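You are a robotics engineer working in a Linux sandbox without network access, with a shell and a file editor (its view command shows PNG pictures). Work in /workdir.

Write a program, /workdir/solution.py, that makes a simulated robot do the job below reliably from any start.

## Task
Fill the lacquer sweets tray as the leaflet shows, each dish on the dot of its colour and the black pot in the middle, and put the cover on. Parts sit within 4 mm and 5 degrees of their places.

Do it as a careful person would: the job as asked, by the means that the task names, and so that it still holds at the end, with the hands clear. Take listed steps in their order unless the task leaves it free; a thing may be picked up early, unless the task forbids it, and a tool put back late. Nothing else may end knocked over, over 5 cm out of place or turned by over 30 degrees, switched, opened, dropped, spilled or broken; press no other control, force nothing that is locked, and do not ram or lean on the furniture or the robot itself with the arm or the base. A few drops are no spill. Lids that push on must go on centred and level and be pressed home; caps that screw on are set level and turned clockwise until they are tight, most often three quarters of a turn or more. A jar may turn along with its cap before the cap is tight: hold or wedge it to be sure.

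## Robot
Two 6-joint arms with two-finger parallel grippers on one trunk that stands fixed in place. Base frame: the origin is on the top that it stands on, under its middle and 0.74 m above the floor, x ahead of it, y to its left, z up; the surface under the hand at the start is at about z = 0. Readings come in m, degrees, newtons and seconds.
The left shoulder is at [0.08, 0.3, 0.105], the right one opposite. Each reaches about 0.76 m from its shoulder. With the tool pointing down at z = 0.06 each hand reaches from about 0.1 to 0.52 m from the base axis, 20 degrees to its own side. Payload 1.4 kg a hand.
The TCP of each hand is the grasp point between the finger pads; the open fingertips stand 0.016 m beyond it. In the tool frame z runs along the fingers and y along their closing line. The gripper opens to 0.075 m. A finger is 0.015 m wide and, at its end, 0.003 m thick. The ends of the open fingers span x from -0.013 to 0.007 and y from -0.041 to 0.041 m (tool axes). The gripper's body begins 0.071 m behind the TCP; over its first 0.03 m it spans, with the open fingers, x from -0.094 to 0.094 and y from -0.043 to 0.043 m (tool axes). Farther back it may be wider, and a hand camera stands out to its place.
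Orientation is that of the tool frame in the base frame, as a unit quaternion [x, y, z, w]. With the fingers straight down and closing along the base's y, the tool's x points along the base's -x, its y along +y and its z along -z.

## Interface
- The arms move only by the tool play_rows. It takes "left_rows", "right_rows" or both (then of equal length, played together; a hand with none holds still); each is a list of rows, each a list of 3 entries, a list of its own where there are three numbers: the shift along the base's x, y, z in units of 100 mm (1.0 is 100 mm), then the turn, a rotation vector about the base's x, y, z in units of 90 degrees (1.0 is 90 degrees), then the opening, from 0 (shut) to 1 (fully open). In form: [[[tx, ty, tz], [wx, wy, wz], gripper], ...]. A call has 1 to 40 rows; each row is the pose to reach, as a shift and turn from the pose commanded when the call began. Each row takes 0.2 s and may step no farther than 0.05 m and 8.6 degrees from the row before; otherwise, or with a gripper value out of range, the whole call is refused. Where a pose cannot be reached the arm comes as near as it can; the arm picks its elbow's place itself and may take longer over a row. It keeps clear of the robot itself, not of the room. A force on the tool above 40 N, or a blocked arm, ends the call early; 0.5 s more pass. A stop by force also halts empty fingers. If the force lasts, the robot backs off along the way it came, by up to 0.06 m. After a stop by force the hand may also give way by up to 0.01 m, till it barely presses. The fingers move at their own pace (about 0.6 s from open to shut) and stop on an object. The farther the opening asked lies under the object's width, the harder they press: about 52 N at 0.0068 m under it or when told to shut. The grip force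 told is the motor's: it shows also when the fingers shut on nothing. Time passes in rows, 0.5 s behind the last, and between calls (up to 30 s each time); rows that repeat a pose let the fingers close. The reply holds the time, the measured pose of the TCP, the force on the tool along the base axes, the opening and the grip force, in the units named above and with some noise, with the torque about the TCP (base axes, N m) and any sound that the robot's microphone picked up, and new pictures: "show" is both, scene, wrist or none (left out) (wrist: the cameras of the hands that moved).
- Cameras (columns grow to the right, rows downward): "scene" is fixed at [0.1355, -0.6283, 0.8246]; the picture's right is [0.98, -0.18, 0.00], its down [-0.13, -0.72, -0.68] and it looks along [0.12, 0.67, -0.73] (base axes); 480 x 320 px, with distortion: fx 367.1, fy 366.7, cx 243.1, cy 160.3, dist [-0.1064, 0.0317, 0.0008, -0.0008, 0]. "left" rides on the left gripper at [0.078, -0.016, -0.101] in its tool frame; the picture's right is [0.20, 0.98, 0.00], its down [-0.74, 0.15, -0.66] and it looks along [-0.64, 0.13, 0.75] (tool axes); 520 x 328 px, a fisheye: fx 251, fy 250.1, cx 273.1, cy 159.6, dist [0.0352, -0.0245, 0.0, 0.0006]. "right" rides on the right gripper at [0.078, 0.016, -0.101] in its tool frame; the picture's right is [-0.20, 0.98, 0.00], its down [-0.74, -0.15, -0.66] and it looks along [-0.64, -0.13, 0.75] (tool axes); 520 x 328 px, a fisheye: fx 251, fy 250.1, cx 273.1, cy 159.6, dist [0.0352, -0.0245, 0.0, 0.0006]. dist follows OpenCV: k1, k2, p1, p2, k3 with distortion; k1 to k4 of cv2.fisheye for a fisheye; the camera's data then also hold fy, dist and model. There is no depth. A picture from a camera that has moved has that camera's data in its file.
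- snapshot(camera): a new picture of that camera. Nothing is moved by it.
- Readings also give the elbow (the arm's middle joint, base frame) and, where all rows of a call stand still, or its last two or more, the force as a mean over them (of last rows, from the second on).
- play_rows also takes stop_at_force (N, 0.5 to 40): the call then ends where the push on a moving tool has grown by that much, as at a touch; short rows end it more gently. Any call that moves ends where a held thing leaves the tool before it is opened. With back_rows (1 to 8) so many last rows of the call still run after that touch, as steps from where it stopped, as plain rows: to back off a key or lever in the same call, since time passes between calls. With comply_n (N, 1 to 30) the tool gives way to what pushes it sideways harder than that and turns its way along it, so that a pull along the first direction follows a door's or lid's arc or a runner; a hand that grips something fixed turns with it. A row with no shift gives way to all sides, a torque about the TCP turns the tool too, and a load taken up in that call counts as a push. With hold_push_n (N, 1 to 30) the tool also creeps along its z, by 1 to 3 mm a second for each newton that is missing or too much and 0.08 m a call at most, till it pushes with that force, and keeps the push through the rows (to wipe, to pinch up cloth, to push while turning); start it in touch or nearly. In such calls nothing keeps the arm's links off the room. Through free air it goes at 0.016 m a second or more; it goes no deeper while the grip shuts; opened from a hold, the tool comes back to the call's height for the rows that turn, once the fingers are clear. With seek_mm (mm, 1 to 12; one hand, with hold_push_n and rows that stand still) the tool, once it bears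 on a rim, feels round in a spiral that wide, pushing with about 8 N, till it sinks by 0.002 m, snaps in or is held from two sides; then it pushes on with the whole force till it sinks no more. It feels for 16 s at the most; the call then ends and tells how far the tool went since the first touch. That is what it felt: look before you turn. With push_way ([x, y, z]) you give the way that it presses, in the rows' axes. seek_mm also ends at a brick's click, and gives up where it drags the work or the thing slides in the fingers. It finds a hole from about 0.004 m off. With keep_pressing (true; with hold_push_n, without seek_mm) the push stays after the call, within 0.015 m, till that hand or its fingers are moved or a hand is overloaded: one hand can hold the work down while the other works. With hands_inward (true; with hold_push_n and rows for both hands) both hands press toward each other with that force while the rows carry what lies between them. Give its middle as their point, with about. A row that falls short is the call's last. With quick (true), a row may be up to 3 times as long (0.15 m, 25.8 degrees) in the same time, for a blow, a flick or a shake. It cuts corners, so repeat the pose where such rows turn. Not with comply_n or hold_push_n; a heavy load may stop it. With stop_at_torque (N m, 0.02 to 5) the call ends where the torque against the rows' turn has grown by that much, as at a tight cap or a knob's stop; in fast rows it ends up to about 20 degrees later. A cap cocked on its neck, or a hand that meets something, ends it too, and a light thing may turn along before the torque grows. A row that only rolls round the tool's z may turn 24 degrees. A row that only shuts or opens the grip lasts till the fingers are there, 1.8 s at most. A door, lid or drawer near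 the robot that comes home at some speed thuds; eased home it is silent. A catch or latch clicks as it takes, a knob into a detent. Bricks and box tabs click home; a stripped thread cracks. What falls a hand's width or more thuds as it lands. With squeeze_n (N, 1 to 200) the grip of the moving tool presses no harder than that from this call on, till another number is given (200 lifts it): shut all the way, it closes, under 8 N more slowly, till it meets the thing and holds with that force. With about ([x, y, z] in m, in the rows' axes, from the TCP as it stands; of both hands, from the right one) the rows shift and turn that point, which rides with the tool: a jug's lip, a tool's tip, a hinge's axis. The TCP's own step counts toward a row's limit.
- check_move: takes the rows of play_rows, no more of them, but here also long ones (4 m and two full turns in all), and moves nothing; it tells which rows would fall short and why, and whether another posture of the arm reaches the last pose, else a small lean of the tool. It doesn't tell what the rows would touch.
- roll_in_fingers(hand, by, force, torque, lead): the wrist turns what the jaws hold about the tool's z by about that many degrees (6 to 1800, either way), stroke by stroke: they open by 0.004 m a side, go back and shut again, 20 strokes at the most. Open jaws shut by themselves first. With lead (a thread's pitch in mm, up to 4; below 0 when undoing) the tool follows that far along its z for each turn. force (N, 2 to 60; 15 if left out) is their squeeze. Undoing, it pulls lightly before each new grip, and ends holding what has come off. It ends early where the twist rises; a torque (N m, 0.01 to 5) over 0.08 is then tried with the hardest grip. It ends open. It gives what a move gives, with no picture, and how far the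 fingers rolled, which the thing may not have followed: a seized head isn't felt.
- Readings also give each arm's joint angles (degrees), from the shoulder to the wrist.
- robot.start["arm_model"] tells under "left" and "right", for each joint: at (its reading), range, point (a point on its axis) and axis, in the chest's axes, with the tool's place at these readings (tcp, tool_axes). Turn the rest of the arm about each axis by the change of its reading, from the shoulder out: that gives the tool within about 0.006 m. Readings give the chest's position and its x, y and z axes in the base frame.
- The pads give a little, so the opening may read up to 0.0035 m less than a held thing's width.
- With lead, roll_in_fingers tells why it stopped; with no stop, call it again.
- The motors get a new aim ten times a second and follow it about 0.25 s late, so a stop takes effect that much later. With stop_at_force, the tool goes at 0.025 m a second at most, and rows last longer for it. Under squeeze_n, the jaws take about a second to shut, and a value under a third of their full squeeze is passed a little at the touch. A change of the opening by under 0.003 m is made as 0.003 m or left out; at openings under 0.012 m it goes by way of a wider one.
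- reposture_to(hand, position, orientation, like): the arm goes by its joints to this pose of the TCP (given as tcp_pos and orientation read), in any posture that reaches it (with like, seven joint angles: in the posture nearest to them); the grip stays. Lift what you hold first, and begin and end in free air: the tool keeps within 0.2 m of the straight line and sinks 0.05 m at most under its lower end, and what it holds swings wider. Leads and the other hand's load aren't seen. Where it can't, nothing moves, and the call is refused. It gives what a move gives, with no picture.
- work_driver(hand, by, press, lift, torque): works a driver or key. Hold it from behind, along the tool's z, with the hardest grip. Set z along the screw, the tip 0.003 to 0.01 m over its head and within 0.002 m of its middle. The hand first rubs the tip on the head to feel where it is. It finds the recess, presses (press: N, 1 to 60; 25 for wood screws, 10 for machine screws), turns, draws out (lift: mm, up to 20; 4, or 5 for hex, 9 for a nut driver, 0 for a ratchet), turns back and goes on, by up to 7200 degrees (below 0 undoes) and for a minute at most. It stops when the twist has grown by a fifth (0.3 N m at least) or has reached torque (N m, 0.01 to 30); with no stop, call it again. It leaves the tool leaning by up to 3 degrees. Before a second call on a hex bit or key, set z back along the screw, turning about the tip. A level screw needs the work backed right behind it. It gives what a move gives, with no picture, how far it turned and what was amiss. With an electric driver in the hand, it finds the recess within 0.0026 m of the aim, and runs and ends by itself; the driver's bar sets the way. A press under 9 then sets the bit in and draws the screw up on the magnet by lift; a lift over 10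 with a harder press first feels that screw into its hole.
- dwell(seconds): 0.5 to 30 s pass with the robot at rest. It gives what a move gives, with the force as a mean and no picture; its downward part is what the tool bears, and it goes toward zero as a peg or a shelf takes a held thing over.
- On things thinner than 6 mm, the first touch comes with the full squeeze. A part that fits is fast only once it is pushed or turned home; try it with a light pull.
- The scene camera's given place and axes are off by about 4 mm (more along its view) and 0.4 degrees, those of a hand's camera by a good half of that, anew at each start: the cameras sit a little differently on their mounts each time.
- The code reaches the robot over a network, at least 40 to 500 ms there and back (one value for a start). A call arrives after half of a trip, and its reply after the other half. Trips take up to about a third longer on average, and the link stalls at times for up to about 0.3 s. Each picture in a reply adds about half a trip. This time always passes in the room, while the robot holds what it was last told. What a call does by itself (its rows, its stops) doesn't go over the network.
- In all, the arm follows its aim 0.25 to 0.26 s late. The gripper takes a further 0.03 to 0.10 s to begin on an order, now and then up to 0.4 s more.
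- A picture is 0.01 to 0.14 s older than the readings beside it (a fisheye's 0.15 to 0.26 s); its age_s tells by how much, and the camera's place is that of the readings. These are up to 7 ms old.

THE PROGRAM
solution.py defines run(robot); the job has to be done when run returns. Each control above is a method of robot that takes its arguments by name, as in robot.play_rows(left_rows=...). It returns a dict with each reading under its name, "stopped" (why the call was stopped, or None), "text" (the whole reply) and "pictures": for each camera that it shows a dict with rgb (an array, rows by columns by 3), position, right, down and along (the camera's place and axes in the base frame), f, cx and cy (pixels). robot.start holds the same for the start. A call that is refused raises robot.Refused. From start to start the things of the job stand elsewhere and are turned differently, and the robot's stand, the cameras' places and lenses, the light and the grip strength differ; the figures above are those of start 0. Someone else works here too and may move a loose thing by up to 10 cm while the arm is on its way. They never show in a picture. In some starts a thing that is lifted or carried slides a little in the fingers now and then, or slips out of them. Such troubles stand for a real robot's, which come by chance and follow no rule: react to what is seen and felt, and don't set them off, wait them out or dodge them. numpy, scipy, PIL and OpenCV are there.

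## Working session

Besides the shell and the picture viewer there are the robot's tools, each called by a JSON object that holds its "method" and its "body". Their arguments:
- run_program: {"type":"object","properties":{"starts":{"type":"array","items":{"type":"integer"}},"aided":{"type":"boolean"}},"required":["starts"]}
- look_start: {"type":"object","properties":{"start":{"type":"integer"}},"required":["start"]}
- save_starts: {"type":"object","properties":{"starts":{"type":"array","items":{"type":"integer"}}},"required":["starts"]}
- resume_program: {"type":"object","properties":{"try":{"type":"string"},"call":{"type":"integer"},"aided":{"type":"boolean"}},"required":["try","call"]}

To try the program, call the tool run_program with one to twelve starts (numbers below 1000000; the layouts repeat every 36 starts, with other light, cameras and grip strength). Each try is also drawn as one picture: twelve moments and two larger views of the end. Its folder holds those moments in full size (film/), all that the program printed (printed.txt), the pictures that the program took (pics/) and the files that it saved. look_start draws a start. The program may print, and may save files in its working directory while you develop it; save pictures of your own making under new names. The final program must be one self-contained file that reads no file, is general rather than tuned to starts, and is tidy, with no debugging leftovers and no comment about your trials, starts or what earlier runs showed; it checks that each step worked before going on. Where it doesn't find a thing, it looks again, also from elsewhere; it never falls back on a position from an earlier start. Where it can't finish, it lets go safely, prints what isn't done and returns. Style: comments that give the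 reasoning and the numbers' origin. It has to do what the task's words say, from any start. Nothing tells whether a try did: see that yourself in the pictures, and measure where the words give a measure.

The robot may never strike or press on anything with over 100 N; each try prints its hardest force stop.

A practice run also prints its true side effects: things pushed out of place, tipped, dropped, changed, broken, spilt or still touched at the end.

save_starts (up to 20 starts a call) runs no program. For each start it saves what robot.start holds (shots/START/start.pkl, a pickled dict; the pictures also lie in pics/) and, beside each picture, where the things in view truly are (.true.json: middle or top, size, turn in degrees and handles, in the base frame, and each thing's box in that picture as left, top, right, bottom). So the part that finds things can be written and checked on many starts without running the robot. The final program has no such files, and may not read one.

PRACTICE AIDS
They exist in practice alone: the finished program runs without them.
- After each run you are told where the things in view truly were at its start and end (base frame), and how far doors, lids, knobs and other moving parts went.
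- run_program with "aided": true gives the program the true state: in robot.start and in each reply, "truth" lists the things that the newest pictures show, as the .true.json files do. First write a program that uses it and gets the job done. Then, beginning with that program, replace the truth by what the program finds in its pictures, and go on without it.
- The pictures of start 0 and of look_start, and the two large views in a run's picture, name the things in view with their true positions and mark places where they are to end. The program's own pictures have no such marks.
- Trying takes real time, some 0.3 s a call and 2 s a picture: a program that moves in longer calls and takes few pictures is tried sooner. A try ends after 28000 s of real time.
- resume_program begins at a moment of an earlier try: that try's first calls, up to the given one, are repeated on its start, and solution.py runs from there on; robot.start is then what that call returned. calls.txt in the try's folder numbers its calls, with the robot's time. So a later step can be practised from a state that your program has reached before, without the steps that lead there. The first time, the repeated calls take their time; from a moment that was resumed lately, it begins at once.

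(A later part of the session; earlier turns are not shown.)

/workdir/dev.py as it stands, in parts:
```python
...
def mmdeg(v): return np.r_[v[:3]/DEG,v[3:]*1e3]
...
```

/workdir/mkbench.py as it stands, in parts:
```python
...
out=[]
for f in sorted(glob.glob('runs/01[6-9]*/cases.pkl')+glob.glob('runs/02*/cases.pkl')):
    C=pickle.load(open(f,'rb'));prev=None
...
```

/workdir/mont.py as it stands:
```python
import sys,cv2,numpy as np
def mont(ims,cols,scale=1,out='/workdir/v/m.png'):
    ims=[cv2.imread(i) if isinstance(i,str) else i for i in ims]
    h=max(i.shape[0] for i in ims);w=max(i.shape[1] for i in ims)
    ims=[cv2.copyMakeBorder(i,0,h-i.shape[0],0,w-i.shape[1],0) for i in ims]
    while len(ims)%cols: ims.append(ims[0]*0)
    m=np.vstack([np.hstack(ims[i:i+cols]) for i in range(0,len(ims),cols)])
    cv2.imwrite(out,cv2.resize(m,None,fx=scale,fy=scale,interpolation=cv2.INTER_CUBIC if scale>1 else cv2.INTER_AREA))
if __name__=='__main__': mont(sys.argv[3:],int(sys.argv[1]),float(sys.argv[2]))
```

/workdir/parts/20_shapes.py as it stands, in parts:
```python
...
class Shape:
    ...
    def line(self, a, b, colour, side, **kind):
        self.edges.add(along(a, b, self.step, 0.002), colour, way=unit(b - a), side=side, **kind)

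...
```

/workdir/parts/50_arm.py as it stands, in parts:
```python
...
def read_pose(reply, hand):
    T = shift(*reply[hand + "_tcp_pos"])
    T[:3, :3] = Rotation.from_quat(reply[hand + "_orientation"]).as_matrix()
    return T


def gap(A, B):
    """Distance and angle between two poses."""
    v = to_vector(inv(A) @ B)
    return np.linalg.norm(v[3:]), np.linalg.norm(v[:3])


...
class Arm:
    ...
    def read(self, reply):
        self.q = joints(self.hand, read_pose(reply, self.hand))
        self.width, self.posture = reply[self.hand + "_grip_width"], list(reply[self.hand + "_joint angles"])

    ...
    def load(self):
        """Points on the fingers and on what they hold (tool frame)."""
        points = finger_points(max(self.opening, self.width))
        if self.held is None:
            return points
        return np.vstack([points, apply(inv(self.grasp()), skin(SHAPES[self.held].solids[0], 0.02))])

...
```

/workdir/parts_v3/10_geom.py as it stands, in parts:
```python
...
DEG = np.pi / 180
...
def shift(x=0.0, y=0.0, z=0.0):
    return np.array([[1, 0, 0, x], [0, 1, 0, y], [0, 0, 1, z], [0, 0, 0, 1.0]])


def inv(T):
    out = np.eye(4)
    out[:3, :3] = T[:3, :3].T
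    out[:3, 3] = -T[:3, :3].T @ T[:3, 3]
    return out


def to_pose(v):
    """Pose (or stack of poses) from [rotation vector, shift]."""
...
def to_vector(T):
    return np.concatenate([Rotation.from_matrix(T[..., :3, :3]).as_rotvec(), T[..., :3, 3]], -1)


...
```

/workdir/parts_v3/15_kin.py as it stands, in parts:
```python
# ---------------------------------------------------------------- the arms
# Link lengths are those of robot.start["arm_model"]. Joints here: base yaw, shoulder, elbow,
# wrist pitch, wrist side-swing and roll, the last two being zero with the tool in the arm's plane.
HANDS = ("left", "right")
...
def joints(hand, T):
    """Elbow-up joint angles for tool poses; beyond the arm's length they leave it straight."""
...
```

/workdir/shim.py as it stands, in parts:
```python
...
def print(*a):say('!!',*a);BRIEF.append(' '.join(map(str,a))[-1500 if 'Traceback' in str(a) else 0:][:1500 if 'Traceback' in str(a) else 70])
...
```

```bash
cd /workdir && grep -v 'glance\|settled' runs/019_start16/diag.txt | sed -n '/pick white/,/inspect white/p' | cut -c1-170 | head -60; echo; grep -v 'glance\|settled' runs/019_start9/diag.txt | sed -n '/pick pot/,/insert pot/p' | cut -c1-170 | head -40
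```

```text
288   468 == pick white left tilt 15 lean 0 open 75 dev [  0.0] at [282.4 229.3   0.0] ptilt 0 q [  0.1   3.9 125.8  56.9  13.5 -63.7]
290   471    track white sup 0.99 amt 143 match 0.95 [  0.1  -0.5   0.0][ -0.1   1.1  -0.5]
292   474    track white sup 0.96 amt 142 match 0.93 [ -0.2  -1.1  -0.4][  0.4  -1.0  -0.3]
294   478    play left {'stop_at_force': 15} stopped: None width 74.6 F [ -0.3   0.3   1.3] [ -0.0  -0.0  -0.2][  0.4   0.7  -1.5]
296   482    play left {'squeeze_n': 30} stopped: None width 55.7 F [  3.6   0.2   3.3] 
297   482    in hand FRESH sup 0.89 amt 136 [  0.4  -0.9   0.7][ -0.2   0.7   0.3]
298   484 == insert white
300   491    track tray sup 0.59 amt 117 match 0.43 [ -0.1  -0.6   0.5][  0.2   0.3   4.2]
300   491    held vs seat [  6.4   0.0  -0.0][  0.5  14.9  68.8] TRUE [ -1.2  11.6  66.5] yaw 1 tilt 8
301   493    play left {'stop_at_force': 15} stopped: stopped in row 5 (left hand): the fo width 55.7 F [  6.5  -9.8   0.5] [ -5.9  -0.2  -1.9][  1.2  19.6  -6.6]
301   493 !! white: something was in the way
302   495 == insert white
305   498    track tray sup 0.57 amt 115 match 0.44 [ -0.4  -0.4   0.1][ -0.7   0.3   0.6]
305   498    held vs seat [  7.3  -0.0   0.0][  0.8  17.1  73.4] TRUE [ -0.8  13.8  71.5] yaw 1 tilt 9
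306   500    play left {'stop_at_force': 15} stopped: stopped in row 8 (left hand): the fo width 55.7 F [  5.7  -6.7   0.8] [ -7.0  -0.3  -2.2][  0.6  25.1  -6.3]
306   500 !! white: something was in the way
307   502 == insert white
310   505    track tray sup 0.58 amt 118 match 0.44 [ -0.3  -0.6   0.0][  0.4   0.0   1.5]
310   505    held vs seat [  6.5  -0.0   0.1][  0.2  14.5  69.7] TRUE [ -1.2  11.6  67.5] yaw 1 tilt 8
311   508    play left {'stop_at_force': 15} stopped: None width 55.7 F [ -0.6   0.2  -0.6] [ -5.4  -0.3  -1.7][ -0.5  20.4  -1.1]
315   511    track tray sup 0.62 amt 122 match 0.41 [ -0.4  -0.1   0.4][  0.4   0.2   1.6]
315   511    held vs seat [  6.0  -0.3  -0.2][  0.4  27.1  44.0] TRUE [ -0.8  23.8  42.5] yaw 1 tilt 8
316   514    play left {'stop_at_force': 15} stopped: None width 55.7 F [  7.2  -8.8   0.7] [  1.3   0.0   0.6][ -1.4  -3.1   1.5]
318   516    track tray sup 0.60 amt 114 match 0.46 [  0.1  -0.3   0.4][  0.5   1.5  -0.1]
318   516    held vs seat [ -0.4  -0.2  -0.1][ -0.0  -1.7  22.7] TRUE [ -1.5  -2.0  24.5] yaw 1 tilt 1
319   517    play left {'stop_at_force': 15} stopped: None width 55.7 F [  7.4  -8.8   0.0] [  0.5  -0.1   0.0][ -1.6  -0.2   1.2]
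321   520    play left {'stop_at_force': 15} stopped: None width 55.7 F [  4.0  -7.6  -0.3] [ -0.4  -0.3  -0.0][ -0.2   0.6  -1.9]
322   520    track tray sup 0.61 amt 108 match 0.39 [  0.2  -0.4   0.3][ -0.0   0.5   0.8]
322   520    held vs seat [  0.4  -0.4  -0.2][  0.4   0.5  -0.1] TRUE [ -1.1   0.2   1.5] yaw 1 tilt 1
328   528    track tray sup 0.58 amt 138 match 0.37 [ -0.4   0.4   0.1][ -0.9  -0.7   1.9]
328   528    track white sup 0.85 amt 105 match 0.38 [ -0.3  -0.7  -0.1][  0.3  -0.9  -2.6]
328   528    in seat white sup 0.84 amt 105 match 0.38 [ -0.0   0.1  -0.2][ -0.3   0.7  -0.7]
328   528 ** inspect white seated TRUE [ -1.9   0.8   0.5] yaw 1 tilt 0

251   387 == pick pot left tilt 30 lean 0 open 70 dev [  0.0] at [587.7  73.8   0.0] ptilt 0 q [-21.6  59.7  32.5  59.2   9.8  17.4]
253   390    track pot NONE 
253   390    find pot False NONE 
253   390 !! pot: the pot is no longer there
255   393    find pot False sup 0.68 amt  74 match 0.84 [ -0.5   1.2 -105.7][620.5  60.5  27.9]
256   393 == pick pot left tilt 45 lean 0 open 70 dev [  0.0] at [631.5  57.7   0.0] ptilt 0 q [-19.4  57.4  43.4  37.5  18.7  19.7]
258   396    track pot NONE 
258   396    find pot False NONE 
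258   396 !! pot: the pot is no longer there
260   399    find pot False sup 0.83 amt  81 match 0.84 [  2.3  -0.1 -161.0][599.7  68.3  16.0]
261   399 == pick pot left tilt 35 lean 0 open 70 dev [  0.0] at [603.8  66.6   0.0] ptilt 0 q [-21.1  58.9  35.9  52.2  12.2  18.0]
263   402    track pot NONE 
263   402    find pot False NONE 
263   402 !! pot: the pot is no longer there
265   405    find pot False sup 0.83 amt  83 match 0.85 [  0.3  -0.3  18.3][592.7  70.7   6.9]
266   405 == pick pot left tilt 40 lean 0 open 70 dev [  0.0] at [595.0  69.7   0.0] ptilt 0 q [-20.6  48.1  58.0  36.0  13.9  17.1]
268   409    track pot sup 0.81 amt  37 match 0.51 [  1.1  -0.4   1.4][-10.7  11.9  -2.3]
271   412    track pot sup 0.83 amt  79 match 0.58 [  1.2   0.5   1.2][ -2.8   3.9   1.8]
273   415    play left {'stop_at_force': 15} stopped: None width 69.9 F [ -0.4   0.7   1.2] [ -0.1  -0.4   0.2][ -3.0   0.6  -3.7]
275   419    play left {'squeeze_n': 30} stopped: None width 49.5 F [ -0.5  -0.7  -0.4] 
276   419    in hand FRESH sup 0.70 amt  62 [ -1.1   0.3  -1.1][ -0.6   0.2  -1.6]
277   420 == insert pot
```

```bash
cd /workdir && cat > t50.py <<'E'
exec(open('dev.py').read())
log=pickle.load(open(sys.argv[1]+'/log.pkl','rb'));h=sys.argv[2]
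for i in range(int(sys.argv[3]),int(sys.argv[4])):
    n,k,r=log[i]
    if n=='snapshot' or h+'_tcp_pos' not in r:continue
    print(i,n,len(k.get(h+'_rows',[])),np.array(r[h+'_joint angles']).round(0).astype(int),np.array(r[h+'_tcp_pos'])*1e3,np.array(r[h+'_ft_force']).round(0).astype(int),r[h+'_ft_torque'],(r['stopped'] or '')[:110],[x for x in r if len(x)>24])
E
python3 t50.py runs/019_start16 left 296 322 | cut -c1-300; ls runs/019_start16/pics | awk -F_ '$1>=299 && $1<=316' | tr '\n' ' '
```

```text
296 play_rows 7 [   0    3    0  127   53   73   66] [ 292.00  211.30   36.20] [ 4  0  3] [0.26, 0.07, -0.03]  ["left joints allow a turn about the tool's z of"]
298 play_rows 4 [   0    1    0  122   59   73   66] [ 293.70  210.30   64.00] [ 0  0 -3] [-0.02, -0.01, -0.04]  ["left joints allow a turn about the tool's z of"]
299 play_rows 32 [ 54  52   0  36  82 103 -85] [424.00 -61.70 112.70] [ 2 -2  0] [-0.36, -0.26, 0.05]  ["left joints allow a turn about the tool's z of"]
301 play_rows 7 [ 53  55   0  35  80 102 -85] [430.40 -67.80  96.50] [  6 -10   0] [-0.1, -0.13, 0.02] stopped in row 5 (left hand): the force on the tool changed by as much as was asked; the commanded pose now li ["left joints allow a turn about the tool's z of", 'stopped in row 5 (left hand)']
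302 dwell 0 [ 53  55   0  35  80 102 -85] [430.40 -67.70  96.40] [ 6 -8  1] [-0.13, -0.1, 0.0]  []
303 play_rows 4 [ 54  51   0  36  82 102 -85] [424.10 -61.30 116.20] [ 6 -7  0] [-0.54, -0.35, 0.01]  ["left joints allow a turn about the tool's z of"]
304 reposture_to 0 [ 54  51   0  36  81 102 -85] [425.30 -62.70 117.20] [-8  8 -6] [-0.48, -0.26, 0.02]  []
306 play_rows 10 [ 53  55   0  34  80 102 -85] [433.90 -71.70  96.30] [ 6 -7  1] [-0.02, -0.08, -0.01] stopped in row 8 (left hand): the force on the tool changed by as much as was asked; the commanded pose now li ["left joints allow a turn about the tool's z of", 'stopped in row 8 (left hand)']
307 dwell 0 [ 53  55   0  34  80 102 -85] [432.80 -70.20  95.60] [ 5 -8  1] [-0.05, -0.04, 0.05]  []
308 play_rows 4 [ 54  52   0  35  81 102 -85] [426.70 -64.40 116.60] [ 6 -7  0] [-0.58, -0.42, -0.01]  ["left joints allow a turn about the tool's z of"]
309 reposture_to 0 [ 54  52   0  36  82 102 -85] [424.80 -61.00 114.10] [ 6 -8  0] [-0.36, -0.26, 0.02]  []
311 play_rows 7 [ 53  56   0  34  81 102 -85] [431.30 -67.80  91.30] [-1  0 -1] [-0.66, -0.55, 0.05]  ["left joints allow a turn about the tool's z of"]
312 play_rows 2 [ 53  56   0  34  81 102 -85] [430.70 -67.60  88.60] [ 4 -6 -3] [-0.8, -0.67, 0.05]  ["left joints allow a turn about the tool's z of"]
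313 play_rows 2 [ 53  56   0  33  80 102 -85] [435.00 -72.30  92.90] [-8 11 -7] [-1.01, -0.7, -0.01]  ["left joints allow a turn about the tool's z of"]
314 play_rows 2 [ 53  56   0  33  80 102 -85] [433.20 -71.20  89.90] [ 3 -4 -3] [-0.89, -0.66, 0.01]  ["left joints allow a turn about the tool's z of"]
316 play_rows 9 [ 53  55   0  42  81 102 -85] [416.40 -49.30  63.20] [ 7 -9  1] [0.02, 0.07, -0.03]  ["left joints allow a turn about the tool's z of"]
317 play_rows 2 [ 53  55   0  41  80 102 -85] [419.00 -51.10  65.60] [-2  1 -4] [0.0, -0.03, 0.01]  ["left joints allow a turn about the tool's z of"]
319 play_rows 3 [ 53  55   0  42  79 102 -85] [419.40 -51.80  59.70] [ 7 -9  0] [0.01, 0.05, -0.01]  ["left joints allow a turn about the tool's z of"]
320 play_rows 2 [ 53  54   0  44  78 102 -85] [420.10 -50.90  61.90] [ 6 -9  0] [0.02, 0.04, 0.03]  ["left joints allow a turn about the tool's z of"]
321 play_rows 5 [ 53  53   0  49  73 102 -85] [420.30 -52.20  43.30] [ 4 -8  0] [0.05, 0.0, 0.0]  ["left joints allow a turn about the tool's z of"]
300_left.json 300_left.png 302_left.json 302_left.png 307_left.json 307_left.png 311_left.json 311_left.png 313_left.json 313_left.png 
```

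```bash
cd /workdir && cat > t51.py <<'E'
exec(open('dev.py').read())
for d in sorted(glob.glob('runs/019*'))+sorted(glob.glob('runs/017*')):
    log=pickle.load(open(d+'/log.pkl','rb'));o=d
    for h in HANDS:
        Q=np.array([r[h+'_joint angles'] for n,k,r in log if n=='play_rows']);Tq=np.array([np.linalg.norm(r[h+'_ft_torque']) for n,k,r in log if n=='play_rows'])
        i=np.argsort(-Tq)[:2];o+=' | %s max pitch %.0f'%(h[0],Q[:,4].max())+''.join(' [%.2f p%.0f s%.0f r%.0f]'%(Tq[j],*Q[j,4:]) for j in i)
    print(o)
print(log[0][2]['arm_model']['left'])
E
python3 t51.py | cut -c1-1500; python3 -c "
from mont import mont
import cv2
cv2.imwrite('v/m.png',cv2.hconcat([cv2.imread('runs/019_start16/pics/%d_left.png'%i) for i in (300,313)]))"
```

```text
runs/019_start0 | l max pitch 86 [0.39 p68 s86 r78] [0.35 p59 s91 r56] | r max pitch 86 [0.37 p67 s97 r-91] [0.32 p59 s88 r38]
runs/019_start10 | l max pitch 86 [0.94 p79 s63 r88] [0.88 p79 s62 r88] | r max pitch 86 [0.10 p82 s90 r1] [0.09 p83 s90 r0]
runs/019_start14 | l max pitch 87 [0.16 p66 s93 r26] [0.15 p47 s84 r-34] | r max pitch 86 [0.37 p56 s88 r-85] [0.24 p41 s91 r18]
runs/019_start16 | l max pitch 87 [1.49 p77 s81 r-39] [1.33 p80 s102 r-85] | r max pitch 87 [0.35 p54 s89 r79] [0.24 p69 s100 r-95]
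runs/019_start4 | l max pitch 86 [0.46 p84 s95 r-52] [0.32 p82 s90 r7] | r max pitch 86 [0.14 p67 s89 r-92] [0.13 p64 s86 r-5]
runs/019_start6 | l max pitch 87 [0.17 p74 s56 r-55] [0.16 p69 s90 r2] | r max pitch 87 [0.43 p53 s90 r-95] [0.29 p73 s90 r6]
runs/019_start7 | l max pitch 87 [0.41 p84 s92 r-88] [0.38 p69 s85 r44] | r max pitch 87 [0.12 p84 s85 r100] [0.10 p73 s86 r53]
runs/019_start9 | l max pitch 87 [0.49 p60 s95 r-104] [0.27 p54 s126 r74] | r max pitch 87 [0.17 p84 s85 r-17] [0.15 p71 s84 r-18]
runs/017_start0 | l max pitch 87 [0.48 p68 s86 r78] [0.31 p61 s92 r-43] | r max pitch 86 [0.11 p84 s90 r2] [0.08 p83 s90 r0]
runs/017_start1 | l max pitch 87 [0.38 p57 s89 r84] [0.29 p58 s89 r66] | r max pitch 86 [0.12 p86 s89 r0] [0.11 p69 s109 r73]
runs/017_start14 | l max pitch 86 [0.34 p68 s88 r89] [0.16 p47 s84 r-33] | r max pitch 86 [0.10 p85 s87 r3] [0.10 p85 s87 r3]
runs/017_start16 | l max pitch 88 [1.17 p79 s80 r-40] [1.15 p78 s80 r-40] | r max pitch 87 [0.32 p77 s81 r13] [0.15 p83 s80 r66]
runs/017_start17 | l max pitch 86 [0.46 p80 s76 r96] [0.42 p72 s82 r42] | r max pitch 86 [0.58 p52 s90 r-83] [0.46 p64 s77 r-32]
runs/017_start19 | l max pitch 86 [0.38 p55 s86 r11] [0.14 p65 s85 r98] | r max pitch 88 [0.20 p71 s83 r106] [0.18 p63 s88 r-70]
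runs/017_start24 | l max pitch 87 [0.45 p56 s88 r40] [0.22 p32 s93 r13] | r max pitch 86 [1.04 p80 s80 r105] [0.90 p83 s99 r-104]
runs/017_start26 | l max pitch 87 [0.42 p60 s90 r101] [0.29 p58 s91 r0] | r max pitch 87 [0.32 p55 s89 r4] [0.21 p67 s88 r-16]
runs/017_start34 | l max pitch 88 [0.27 p43 s105 r22] [0.18 p55 s91 r-2] | r max pitch 86 [0.36 p52 s87 r-7] [0.15 p58 s88 r-6]
runs/017_start35 | l max pitch 87 [0.47 p69 s91 r102] [0.24 p44 s99 r8] | r max pitch 86 [1.23 p79 s79 r114] [1.13 p80 s79 r114]
runs/017_start5 | l max pitch 87 [0.44 p68 s89 r-89] [0.28 p64 s85 r82] | r max pitch 85 [1.03 p79 s98 r44] [0.29 p84 s90 r0]
runs/017_start6 | l max pitch 87 [0.55 p57 s90 r87] [0.16 p71 s83 r-45] | r max pitch 87 [0.36 p52 s89 r-75] [0.27 p69 s86 r61]
{'at': [0.28, 24.93, 0.0, 72.45, 82.98, 89.7, 0.46], 'range': [[-148.0, 173.0], [-88.0, 118.0], [0.0, 0.0], [2.0, 175.0], [-88.0, 88.0], [2.0, 178.0], [-118.0, 118.0]], 'point': [[0.06, 0.3, -0.0409], [0.08, 0.2999, 0.0], [0.08, 0.2999, 0.0], [0.1913, 0.2993, 0.2394], [0.442, 0.2981, 0.2675], [0.481, 0.298, 0.1932], [0.4413, 0.298, 0.1582]], 'axis': [[0.0, 0.0, -1.0], [0.0048, 1.0, 0.0], [0.0, 0.0, 0.0], [0.0048, 1.0, 0.0], [0.0048, 1.0, 0.0], [1.0, -0.0048, -0.0064], [0.0064, 0.0052, 1.0]], 'slides': [False, False, False, False, False, False, False], 'tcp': [0.3964, 0.2972, 0.0274], 'tool_axes': [[-1.0, -0.0032, 0.0065], [-0.0032, 1.0, -0.0051], [-0.0064, -0.0052, -1.0]]}
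```

```bash
cd /workdir && cat > t52.py <<'E'
exec(open('dev.py').read())
rows=[]
for d in sorted(glob.glob('runs/01[5679]*'))+sorted(glob.glob('runs/02*')):
    try:log=pickle.load(open(d+'/log.pkl','rb'))
    except Exception:continue
    if not isinstance(log[0],tuple):continue
    for n,k,r in log:
        for h in HANDS:
            if n=='play_rows' and h+'_rows' in k:
                q=r[h+'_joint angles'];rows.append((q[4],q[5]-90,q[6],np.linalg.norm(r[h+'_ft_torque']),r[h+'_tcp_pos'][2],q[3],len(rows),int(d.split('start')[1])))
R=np.array(rows);print(len(R))
im=np.full((520,1300,3),255,np.uint8)
def px(s,p):return int(650+s*12),int(500-(p-60)*16)
for s in range(-50,51,10):cv2.line(im,px(s,60),px(s,90),(220,)*3);cv2.putText(im,str(s),(px(s,60)[0]-10,516),0,.4,(0,0,0))
for p in range(60,91,5):cv2.line(im,px(-52,p),px(52,p),(220,)*3);cv2.putText(im,str(p),(0,px(0,p)[1]),0,.4,(0,0,0))
for r in R[np.argsort(R[:,3])]:
    if r[0]>60:cv2.circle(im,px(r[1],r[0]),2 if r[3]<.35 else 4,(0,150,0) if r[3]<.35 else (0,160,255) if r[3]<.65 else (0,0,255),-1)
cv2.imwrite('v/m.png',im)
for r in R[(R[:,3]>.65)][::3]:print(r[[0,1,2,3,4,5,7]])
E
python3 t52.py
```

```text
6053
[ 55.80  -3.80  57.90   0.65   0.04 109.80   2.00]
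[ 79.00  -9.50 -39.80   0.79   0.12  31.70  16.00]
[ 78.60  -9.80 -39.90   1.17   0.09  31.40  16.00]
[ 78.90  -9.60 -39.70   0.90   0.10  31.90  16.00]
[ 80.50  12.30 -85.10   1.02   0.12  32.90  16.00]
[ 81.70  12.20 -84.90   0.66   0.09  37.50  16.00]
[ 81.10 -11.00 104.70   0.71   0.10  30.20  24.00]
[ 80.70 -10.80 105.10   0.89   0.09  29.30  24.00]
[  81.30   14.60 -104.40    0.74    0.11   30.70   35.00]
[ 81.10 -10.90 113.80   0.66   0.10  35.70  35.00]
[ 80.20 -11.20 114.00   0.87   0.11  33.00  35.00]
[79.50 -1.50 -3.00  0.82  0.12 29.40 35.00]
[ 78.80 -26.90  88.50   0.79   0.09  22.60  10.00]
[82.20 -3.80 15.00  0.85  0.09 44.20 16.00]
[ 78.80  -9.40 -40.00   0.69   0.09  32.30  16.00]
[ 79.10  -9.60 -40.00   0.95   0.09  32.80  16.00]
[ 79.10  -9.70 -39.60   0.95   0.10  32.90  16.00]
[ 81.40  12.50 -85.10   0.72   0.12  35.30  16.00]
[ 80.20  12.20 -85.40   1.23   0.09  32.70  16.00]
[ 80.90  12.20 -85.10   1.01   0.10  34.40  16.00]
```

View /workdir/v/m.png

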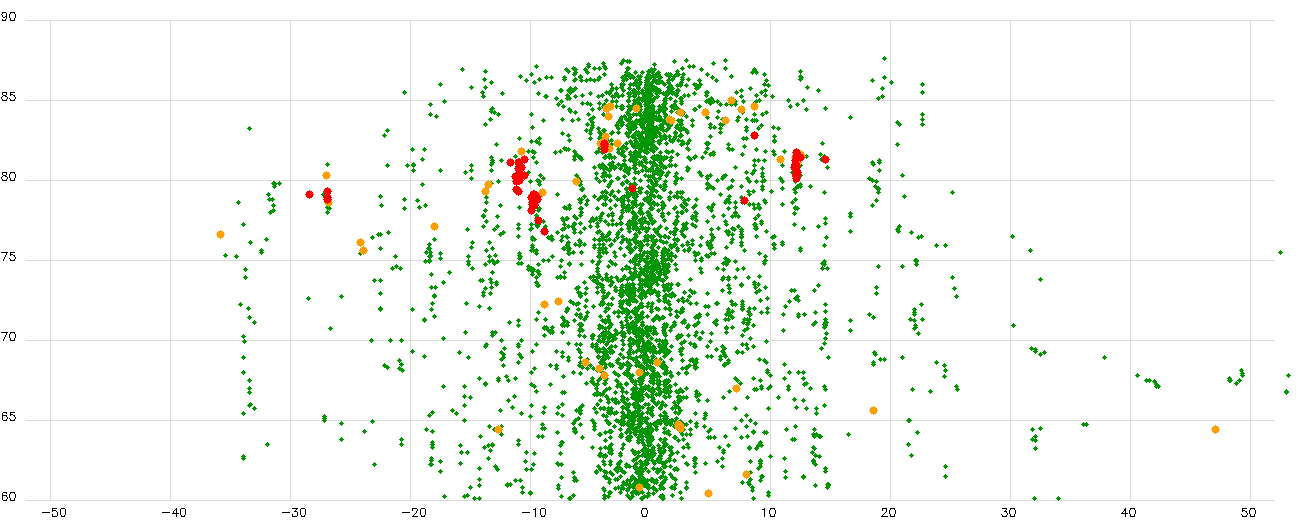

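```bash
cd /workdir && cat > t53.py <<'E'
exec(open('dev.py').read())
def cmds(log,h):
    C=None
    for i,(n,k,r) in enumerate(log):
        if n=='reposture_to' and k['hand']==h:
            C=shift(*k['position']);C[:3,:3]=Rotation.from_quat(k['orientation']).as_matrix()
        elif n=='play_rows' and h+'_rows' in k and C is not None:
            if r['stopped'] or any('out of reach' in x for x in r):C=None;continue
            t,w,_=k[h+'_rows'][-1];N=to_pose(np.r_[np.array(w)*90*DEG,0,0,0])@C;N[:3,3]=C[:3,3]+np.array(t)/10;C=N
            yield i,C,r
if __name__=='__main__':
  log=pickle.load(open('runs/019_start16/log.pkl','rb'))
  for i,C,r in cmds(log,'left'):
    if 296<i<322:print(i,joints('left',C)/DEG,(joints('left',read_pose(r,'left'))-joints('left',C))/DEG,mmdeg(to_vector(inv(C)@read_pose(r,'left'))))
  R=[]
  for d in sorted(glob.glob('runs/01[79]*')):
    log=pickle.load(open(d+'/log.pkl','rb'))
    for h in HANDS:
        for i,C,r in cmds(log,h):
            g=gap(C,read_pose(r,h));R.append((*joints(h,C)/DEG,g[0]*1e3,g[1]/DEG))
  R=np.array(R)
  for lo in range(20,60,3):
    k=(R[:,2]>=lo)&(R[:,2]<lo+3)
    if k.any():print(lo,k.sum(),np.percentile(R[k,6],[50,90,100]),np.percentile(R[k,7],[50,90,100]))
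E
python3 t53.py
```

```text
298 [ -0.30   1.24 122.11  59.65  17.37 -66.06] [-0.15 -0.13  0.29 -0.47 -0.05 -0.10] [ 0.20 -0.15  0.13  0.11 -0.30  1.01]
299 [-53.76  51.74  36.43  84.23 -12.92  85.30] [ 0.10 -0.11  0.15 -2.80  0.39 -0.21] [-2.63 -0.59 -0.92 -1.02 10.34  0.15]
311 [-53.30  56.18  32.93  86.78 -12.19  85.29] [ 0.03 -0.66  1.15 -6.08  0.10 -0.14] [-5.43 -0.55 -1.35 -1.47 20.83 -1.04]
312 [-53.33  56.71  32.01  88.78 -12.27  85.40] [ 0.02 -0.97  2.25 -8.02  0.19  0.06] [-6.55 -0.71 -1.38 -2.53 25.46  0.68]
313 [-53.33  57.06  30.95  88.78 -12.36  85.26] [ 0.05 -0.99  1.95 -8.71  0.14  0.09] [-7.53 -0.76 -1.61 -2.13 29.21 -1.15]
314 [-53.35  57.15  30.97  88.78 -12.34  85.21] [-0.02 -0.65  1.70 -8.05  0.12  0.11] [-6.82 -0.69 -1.36 -2.95 27.17  0.70]
316 [-53.31  54.84  40.71  81.30 -12.31  85.12] [-0.07 -0.09  0.75 -0.27  0.20  0.18] [ 0.38 -0.17  0.33 -1.56 -1.45  2.47]
317 [-53.22  54.14  41.67  79.92 -12.35  85.04] [-0.02  0.25 -0.07  0.26  0.30  0.25] [ 0.45 -0.26  0.36 -1.31 -0.99  1.85]
319 [-53.11  54.22  42.43  79.00 -12.37  84.98] [-0.16  0.60 -0.28  0.36  0.27 -0.09] [ 0.65 -0.23  0.21 -2.85 -1.29  3.56]
320 [-53.02  53.52  43.45  78.22 -12.43  85.17] [-0.14  0.14  0.40 -0.05  0.28 -0.10] [ 0.46 -0.26  0.14 -2.53 -1.61  2.75]
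321 [-53.02  53.00  48.98  73.21 -12.43  85.17] [-0.15  0.08  0.14 -0.05  0.49  0.02] [ 0.17 -0.49  0.21 -2.94 -0.56  1.31]
20 2 [  7.84  12.35  13.48] [ 2.17  3.50  3.84]
23 34 [  2.89  19.36  23.48] [ 0.63  5.42  6.11]
26 67 [  2.38   6.90  27.25] [ 0.50  1.85  6.81]
29 76 [  2.57  24.40  40.08] [ 0.56  6.08  8.77]
32 64 [  3.40  26.64  34.91] [ 0.68  6.68  8.53]
35 64 [  1.91   9.85  18.07] [ 0.44  2.63  4.72]
38 70 [ 1.97  3.72  6.44] [ 0.40  0.87  1.61]
41 102 [  2.19   5.91  25.44] [ 0.53  1.27  6.11]
44 115 [  2.33   6.80  20.81] [ 0.47  1.36  4.88]
47 132 [  2.45   4.76  10.95] [ 0.48  0.95  2.94]
50 99 [  2.21   4.49  12.22] [ 0.41  1.01  2.43]
53 134 [  2.18   5.13  11.20] [ 0.47  1.34  2.51]
56 126 [ 2.26  4.02  5.28] [ 0.45  0.95  1.24]
59 117 [  1.89   4.71  25.55] [ 0.49  1.02  3.81]
```

```bash
cd /workdir && cat > t54.py <<'E'
exec(open('t53.py').read().split("if __name__")[0])
R=[]
for d in sorted(glob.glob('runs/01[679]*')):
    log=pickle.load(open(d+'/log.pkl','rb'))
    for h in HANDS:
        for i,C,r in cmds(log,h):
            q=joints(h,C)/DEG;p=joints(h,read_pose(r,h))/DEG
            if q[3]>74:R.append((*q,*(p-q),int(d.split('start')[1]),np.linalg.norm(r[h+'_ft_torque'])))
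R=np.array(R);ims=[]
for col,lo,hi,name in ((2,20,130,'elbow'),(1,-20,80,'shoulder'),(4,-40,40,'swing'),(5,-120,120,'roll')):
    im=np.full((330,640,3),255,np.uint8)
    def px(s,p):return int(30+(s-lo)/(hi-lo)*600),int(310-(p-72)*17)
    for s in np.linspace(lo,hi,11):cv2.putText(im,'%d'%s,(px(s,72)[0]-10,326),0,.4,(0,0,0))
    for p in range(74,91,4):cv2.putText(im,str(p),(0,px(0,p)[1]),0,.4,(0,0,0))
    for r in R[np.argsort(-R[:,9])]:cv2.circle(im,px(r[col],r[3]+r[9]),2 if r[9]>-1.5 else 3,(0,150,0) if r[9]>-1.5 else (0,0,255),-1)
    cv2.putText(im,name,(300,12),0,.5,(0,0,0));ims.append(im)
cv2.imwrite('v/m.png',np.vstack([np.hstack(ims[:2]),np.hstack(ims[2:])]))
E
python3 t54.py
```

```text
(no output)
```

View /workdir/v/m.png

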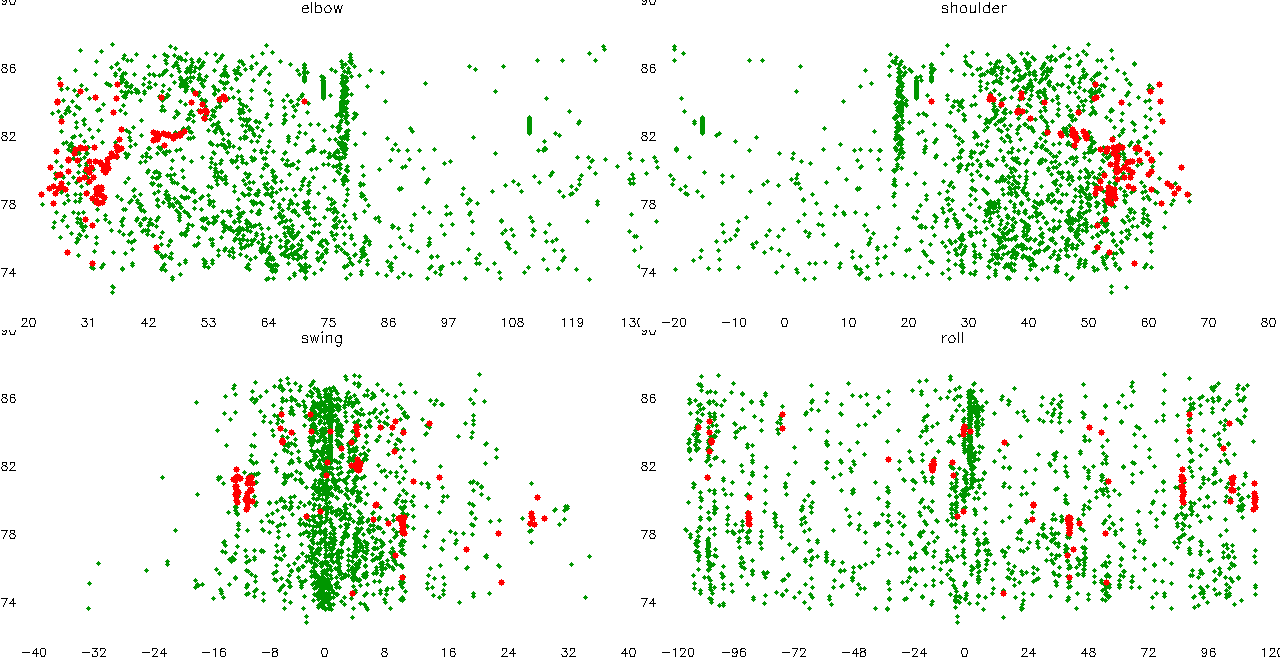

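```bash
cd /workdir && awk '$1>=222 && $1<=256' runs/019_start9/diag.txt | cut -c1-170; cat cases.py; grep survey runs/019_start9/diag.txt
```

```text
223   345    track blue sup 0.99 amt 164 match 0.96 [ -0.1   1.0   0.1][  2.7  -0.6   0.9]
226   350 == pick blue left tilt 0 lean 0 open 75 dev [  0.0] at [241.0 -126.0   0.0] ptilt 0 q [-71.9  46.2  60.4  73.4   0.0  88.1]
228   357    track blue sup 0.90 amt 131 match 0.88 [ -0.2  -0.6   0.5][  0.3   3.4  -0.6]
230   360    track blue sup 0.88 amt 146 match 0.87 [  0.3  -1.0   0.0][  0.4   0.8  -0.4]
232   363    play left {'stop_at_force': 15} stopped: None width 75.0 F [  0.0  -0.9   1.5] [ -0.2   0.3   0.4][  0.9  -0.8  -1.4]
233   364    settled [ -0.1  -0.3   0.4][ -0.2   0.1   0.8] F [  1.7  -5.0   1.4]
234   367    play left {'squeeze_n': 30} stopped: None width 55.5 F [  1.1  -5.1   3.3] 
235   367    in hand FRESH sup 0.65 amt 108 [ -0.5  -0.5   0.4][  0.9  -0.1  -0.6]
236   368 == insert blue
238   374    in hand sup 0.84 amt 139 [  0.1  -1.4   0.2][  0.7  -0.0  11.1]
238   374    track tray sup 0.75 amt 116 match 0.56 [  0.3   0.3  -0.3][  1.7   0.9   0.9]
238   374    held vs seat [ -0.1  -1.6  -0.7][  3.1  -0.4  57.5] TRUE [  2.7  -0.6  57.5] yaw -1 tilt 1
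239   376    play left {'stop_at_force': 15} stopped: None width 55.5 F [ -1.5  -0.2  -0.2] [ -0.1  -0.0   0.7][ -0.3   0.1   0.0]
239   376    settled [ -0.1  -0.0   0.7][ -0.3   0.1   0.0] F [ -1.5  -0.2  -0.2]
240   376    track tray sup 0.74 amt 110 match 0.60 [  0.2   0.2  -0.2][  0.4   0.1  -0.1]
240   376    held vs seat [  0.1  -0.2  -0.5][  0.9  -0.0  44.9] TRUE [  0.5  -0.4  45.5] yaw -1 tilt 1
241   378    play left {'stop_at_force': 15} stopped: None width 55.5 F [  0.8  -0.1   1.4] [ -0.1  -0.3   0.8][ -0.4  -0.0  -0.6]
243   380    settled [  0.0   0.0  -0.0][ -0.2   0.5   0.7] F [  5.0  -3.7   0.6]
244   380    track tray sup 0.73 amt 107 match 0.61 [  0.1   0.2   0.1][  0.8   0.2  -0.2]
244   380    held vs seat [  0.1  -0.1  -0.0][  0.8   0.4  20.7] TRUE [  0.1   0.5  20.5] yaw 0 tilt 1
245   381    play left {'stop_at_force': 15} stopped: None width 55.5 F [  3.0  -0.9   0.2] [ -0.1   0.1   0.1][  0.0   0.4  -0.1]
245   381    settled [ -0.1   0.1   0.1][  0.0   0.4  -0.1] F [  3.0  -0.9   0.2]
246   383    play left {'stop_at_force': 15} stopped: None width 55.5 F [  1.5  -1.3   3.9] [ -0.0  -0.2   0.1][  0.4   0.8  -1.9]
247   383    track tray sup 0.71 amt 102 match 0.58 [  0.0   0.3   0.0][ -0.3  -0.3   0.9]
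247   383    held vs seat [  0.1  -0.1  -0.0][ -0.5   1.3  -0.8] TRUE [ -1.2   1.0   0.5] yaw 0 tilt 1
250   387    track tray sup 0.79 amt 155 match 0.53 [  0.1   0.1  -0.2][  0.2   0.7   0.6]
250   387    track blue sup 0.97 amt 141 match 0.47 [ -1.4  -1.6  -0.5][  0.6  -0.2   1.2]
250   387    in seat blue sup 0.97 amt 141 match 0.47 [ -0.1  -0.3   0.1][ -1.2   0.9  -0.6]
250   387 ** inspect blue seated TRUE [ -1.2   1.0   0.5] yaw 0 tilt 0
251   387 == pick pot left tilt 30 lean 0 open 70 dev [  0.0] at [587.7  73.8   0.0] ptilt 0 q [-21.6  59.7  32.5  59.2   9.8  17.4]
253   390    track pot NONE 
253   390    find pot False NONE 
253   390 !! pot: the pot is no longer there
255   393    find pot False sup 0.68 amt  74 match 0.84 [ -0.5   1.2 -105.7][620.5  60.5  27.9]
256   393 == pick pot left tilt 45 lean 0 open 70 dev [  0.0] at [631.5  57.7   0.0] ptilt 0 q [-19.4  57.4  43.4  37.5  18.7  19.7]
# cases.py <run dir>...: replay a run with its own solution.py; store per snapshot the program's belief after using the picture
import sys,pickle,numpy as np,io,contextlib,glob,cv2
def load(d):
    log=pickle.load(open(d+'/log.pkl','rb'));fs={c:sorted(glob.glob(d+'/pics/*_%s.png'%c),key=lambda f:int(f.split('/')[-1].split('_')[0])) for c in ('left','right','scene')}
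    for n,k,r in log:
        r.setdefault('text',' '.join(v for a,v in r.items() if 'fall short' in a))
        for c,p in (r.get('pictures') or {}).items():p['rgb']=cv2.imread(fs[c].pop(0))[...,::-1].copy()
    log[0][2]['replay']=True;return log
class Done(BaseException):pass
class Replay:
    class Refused(Exception):pass
    def __init__(s,log,hook):s.log=log;s.i=0;s.start=log[0][2];s.hook=hook
    def __getattr__(s,n):
        def call(**k):
            s.hook(s.i);s.i+=1
            if s.i>=len(s.log) or s.log[s.i][0]!=n:raise Done
            return s.log[s.i][2]
        return call
for d in sys.argv[1:] if __name__=='__main__' else []:
    d,_,lim=d.partition(':');log=load(d)[:int(lim or 9999)];G={};exec(open(d+'/solution.py').read(),G);out={}
    def hook(i):
        if log[i][0]=='snapshot' and log[i][1]['camera']!='scene':
            J=G['JOB'];h=log[i][1]['camera'];arm=J.arms[h=='right'];cam=J.estimate.camera(h,arm.q);w=J.world
            out[i]=dict(hand=h,pic=log[i][2]['pictures'][h],truth=dict(G['REC'].truth),width=arm.width,mount=J.estimate.mounts[h],cam=cam,held=arm.held,held_seen=arm.held_seen,
                poses={n:w.pose(n) for n in w.known()},seated=dict(w.seated),flat=set(w.flat))
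    try:
        with contextlib.redirect_stdout(io.StringIO()):G['run'](Replay(log,hook))
    except Done:pass
    pickle.dump(out,open(d+'/cases.pkl','wb'));print(d,len(out),max(out),len(log))
 33    40 survey red[155.4 497.5] yellow[169.5   9.3] green[322.1 360.1] orange[443.7 489.3] blue[273.0 -272.5] white[575.0 246.1] pot[590.8  73.8] cover[479.8 -174.5] tray[363.2 120.7] leaflet[650.0  60.0]
```

```bash
cd /workdir && (OMP_NUM_THREADS=1 python3 cases.py runs/019_start9 & OMP_NUM_THREADS=1 python3 cases.py runs/019_start16; wait) 2>&1 | tail -3
```

```text
runs/019_start9 100 322 324
runs/019_start16 124 439 441
```

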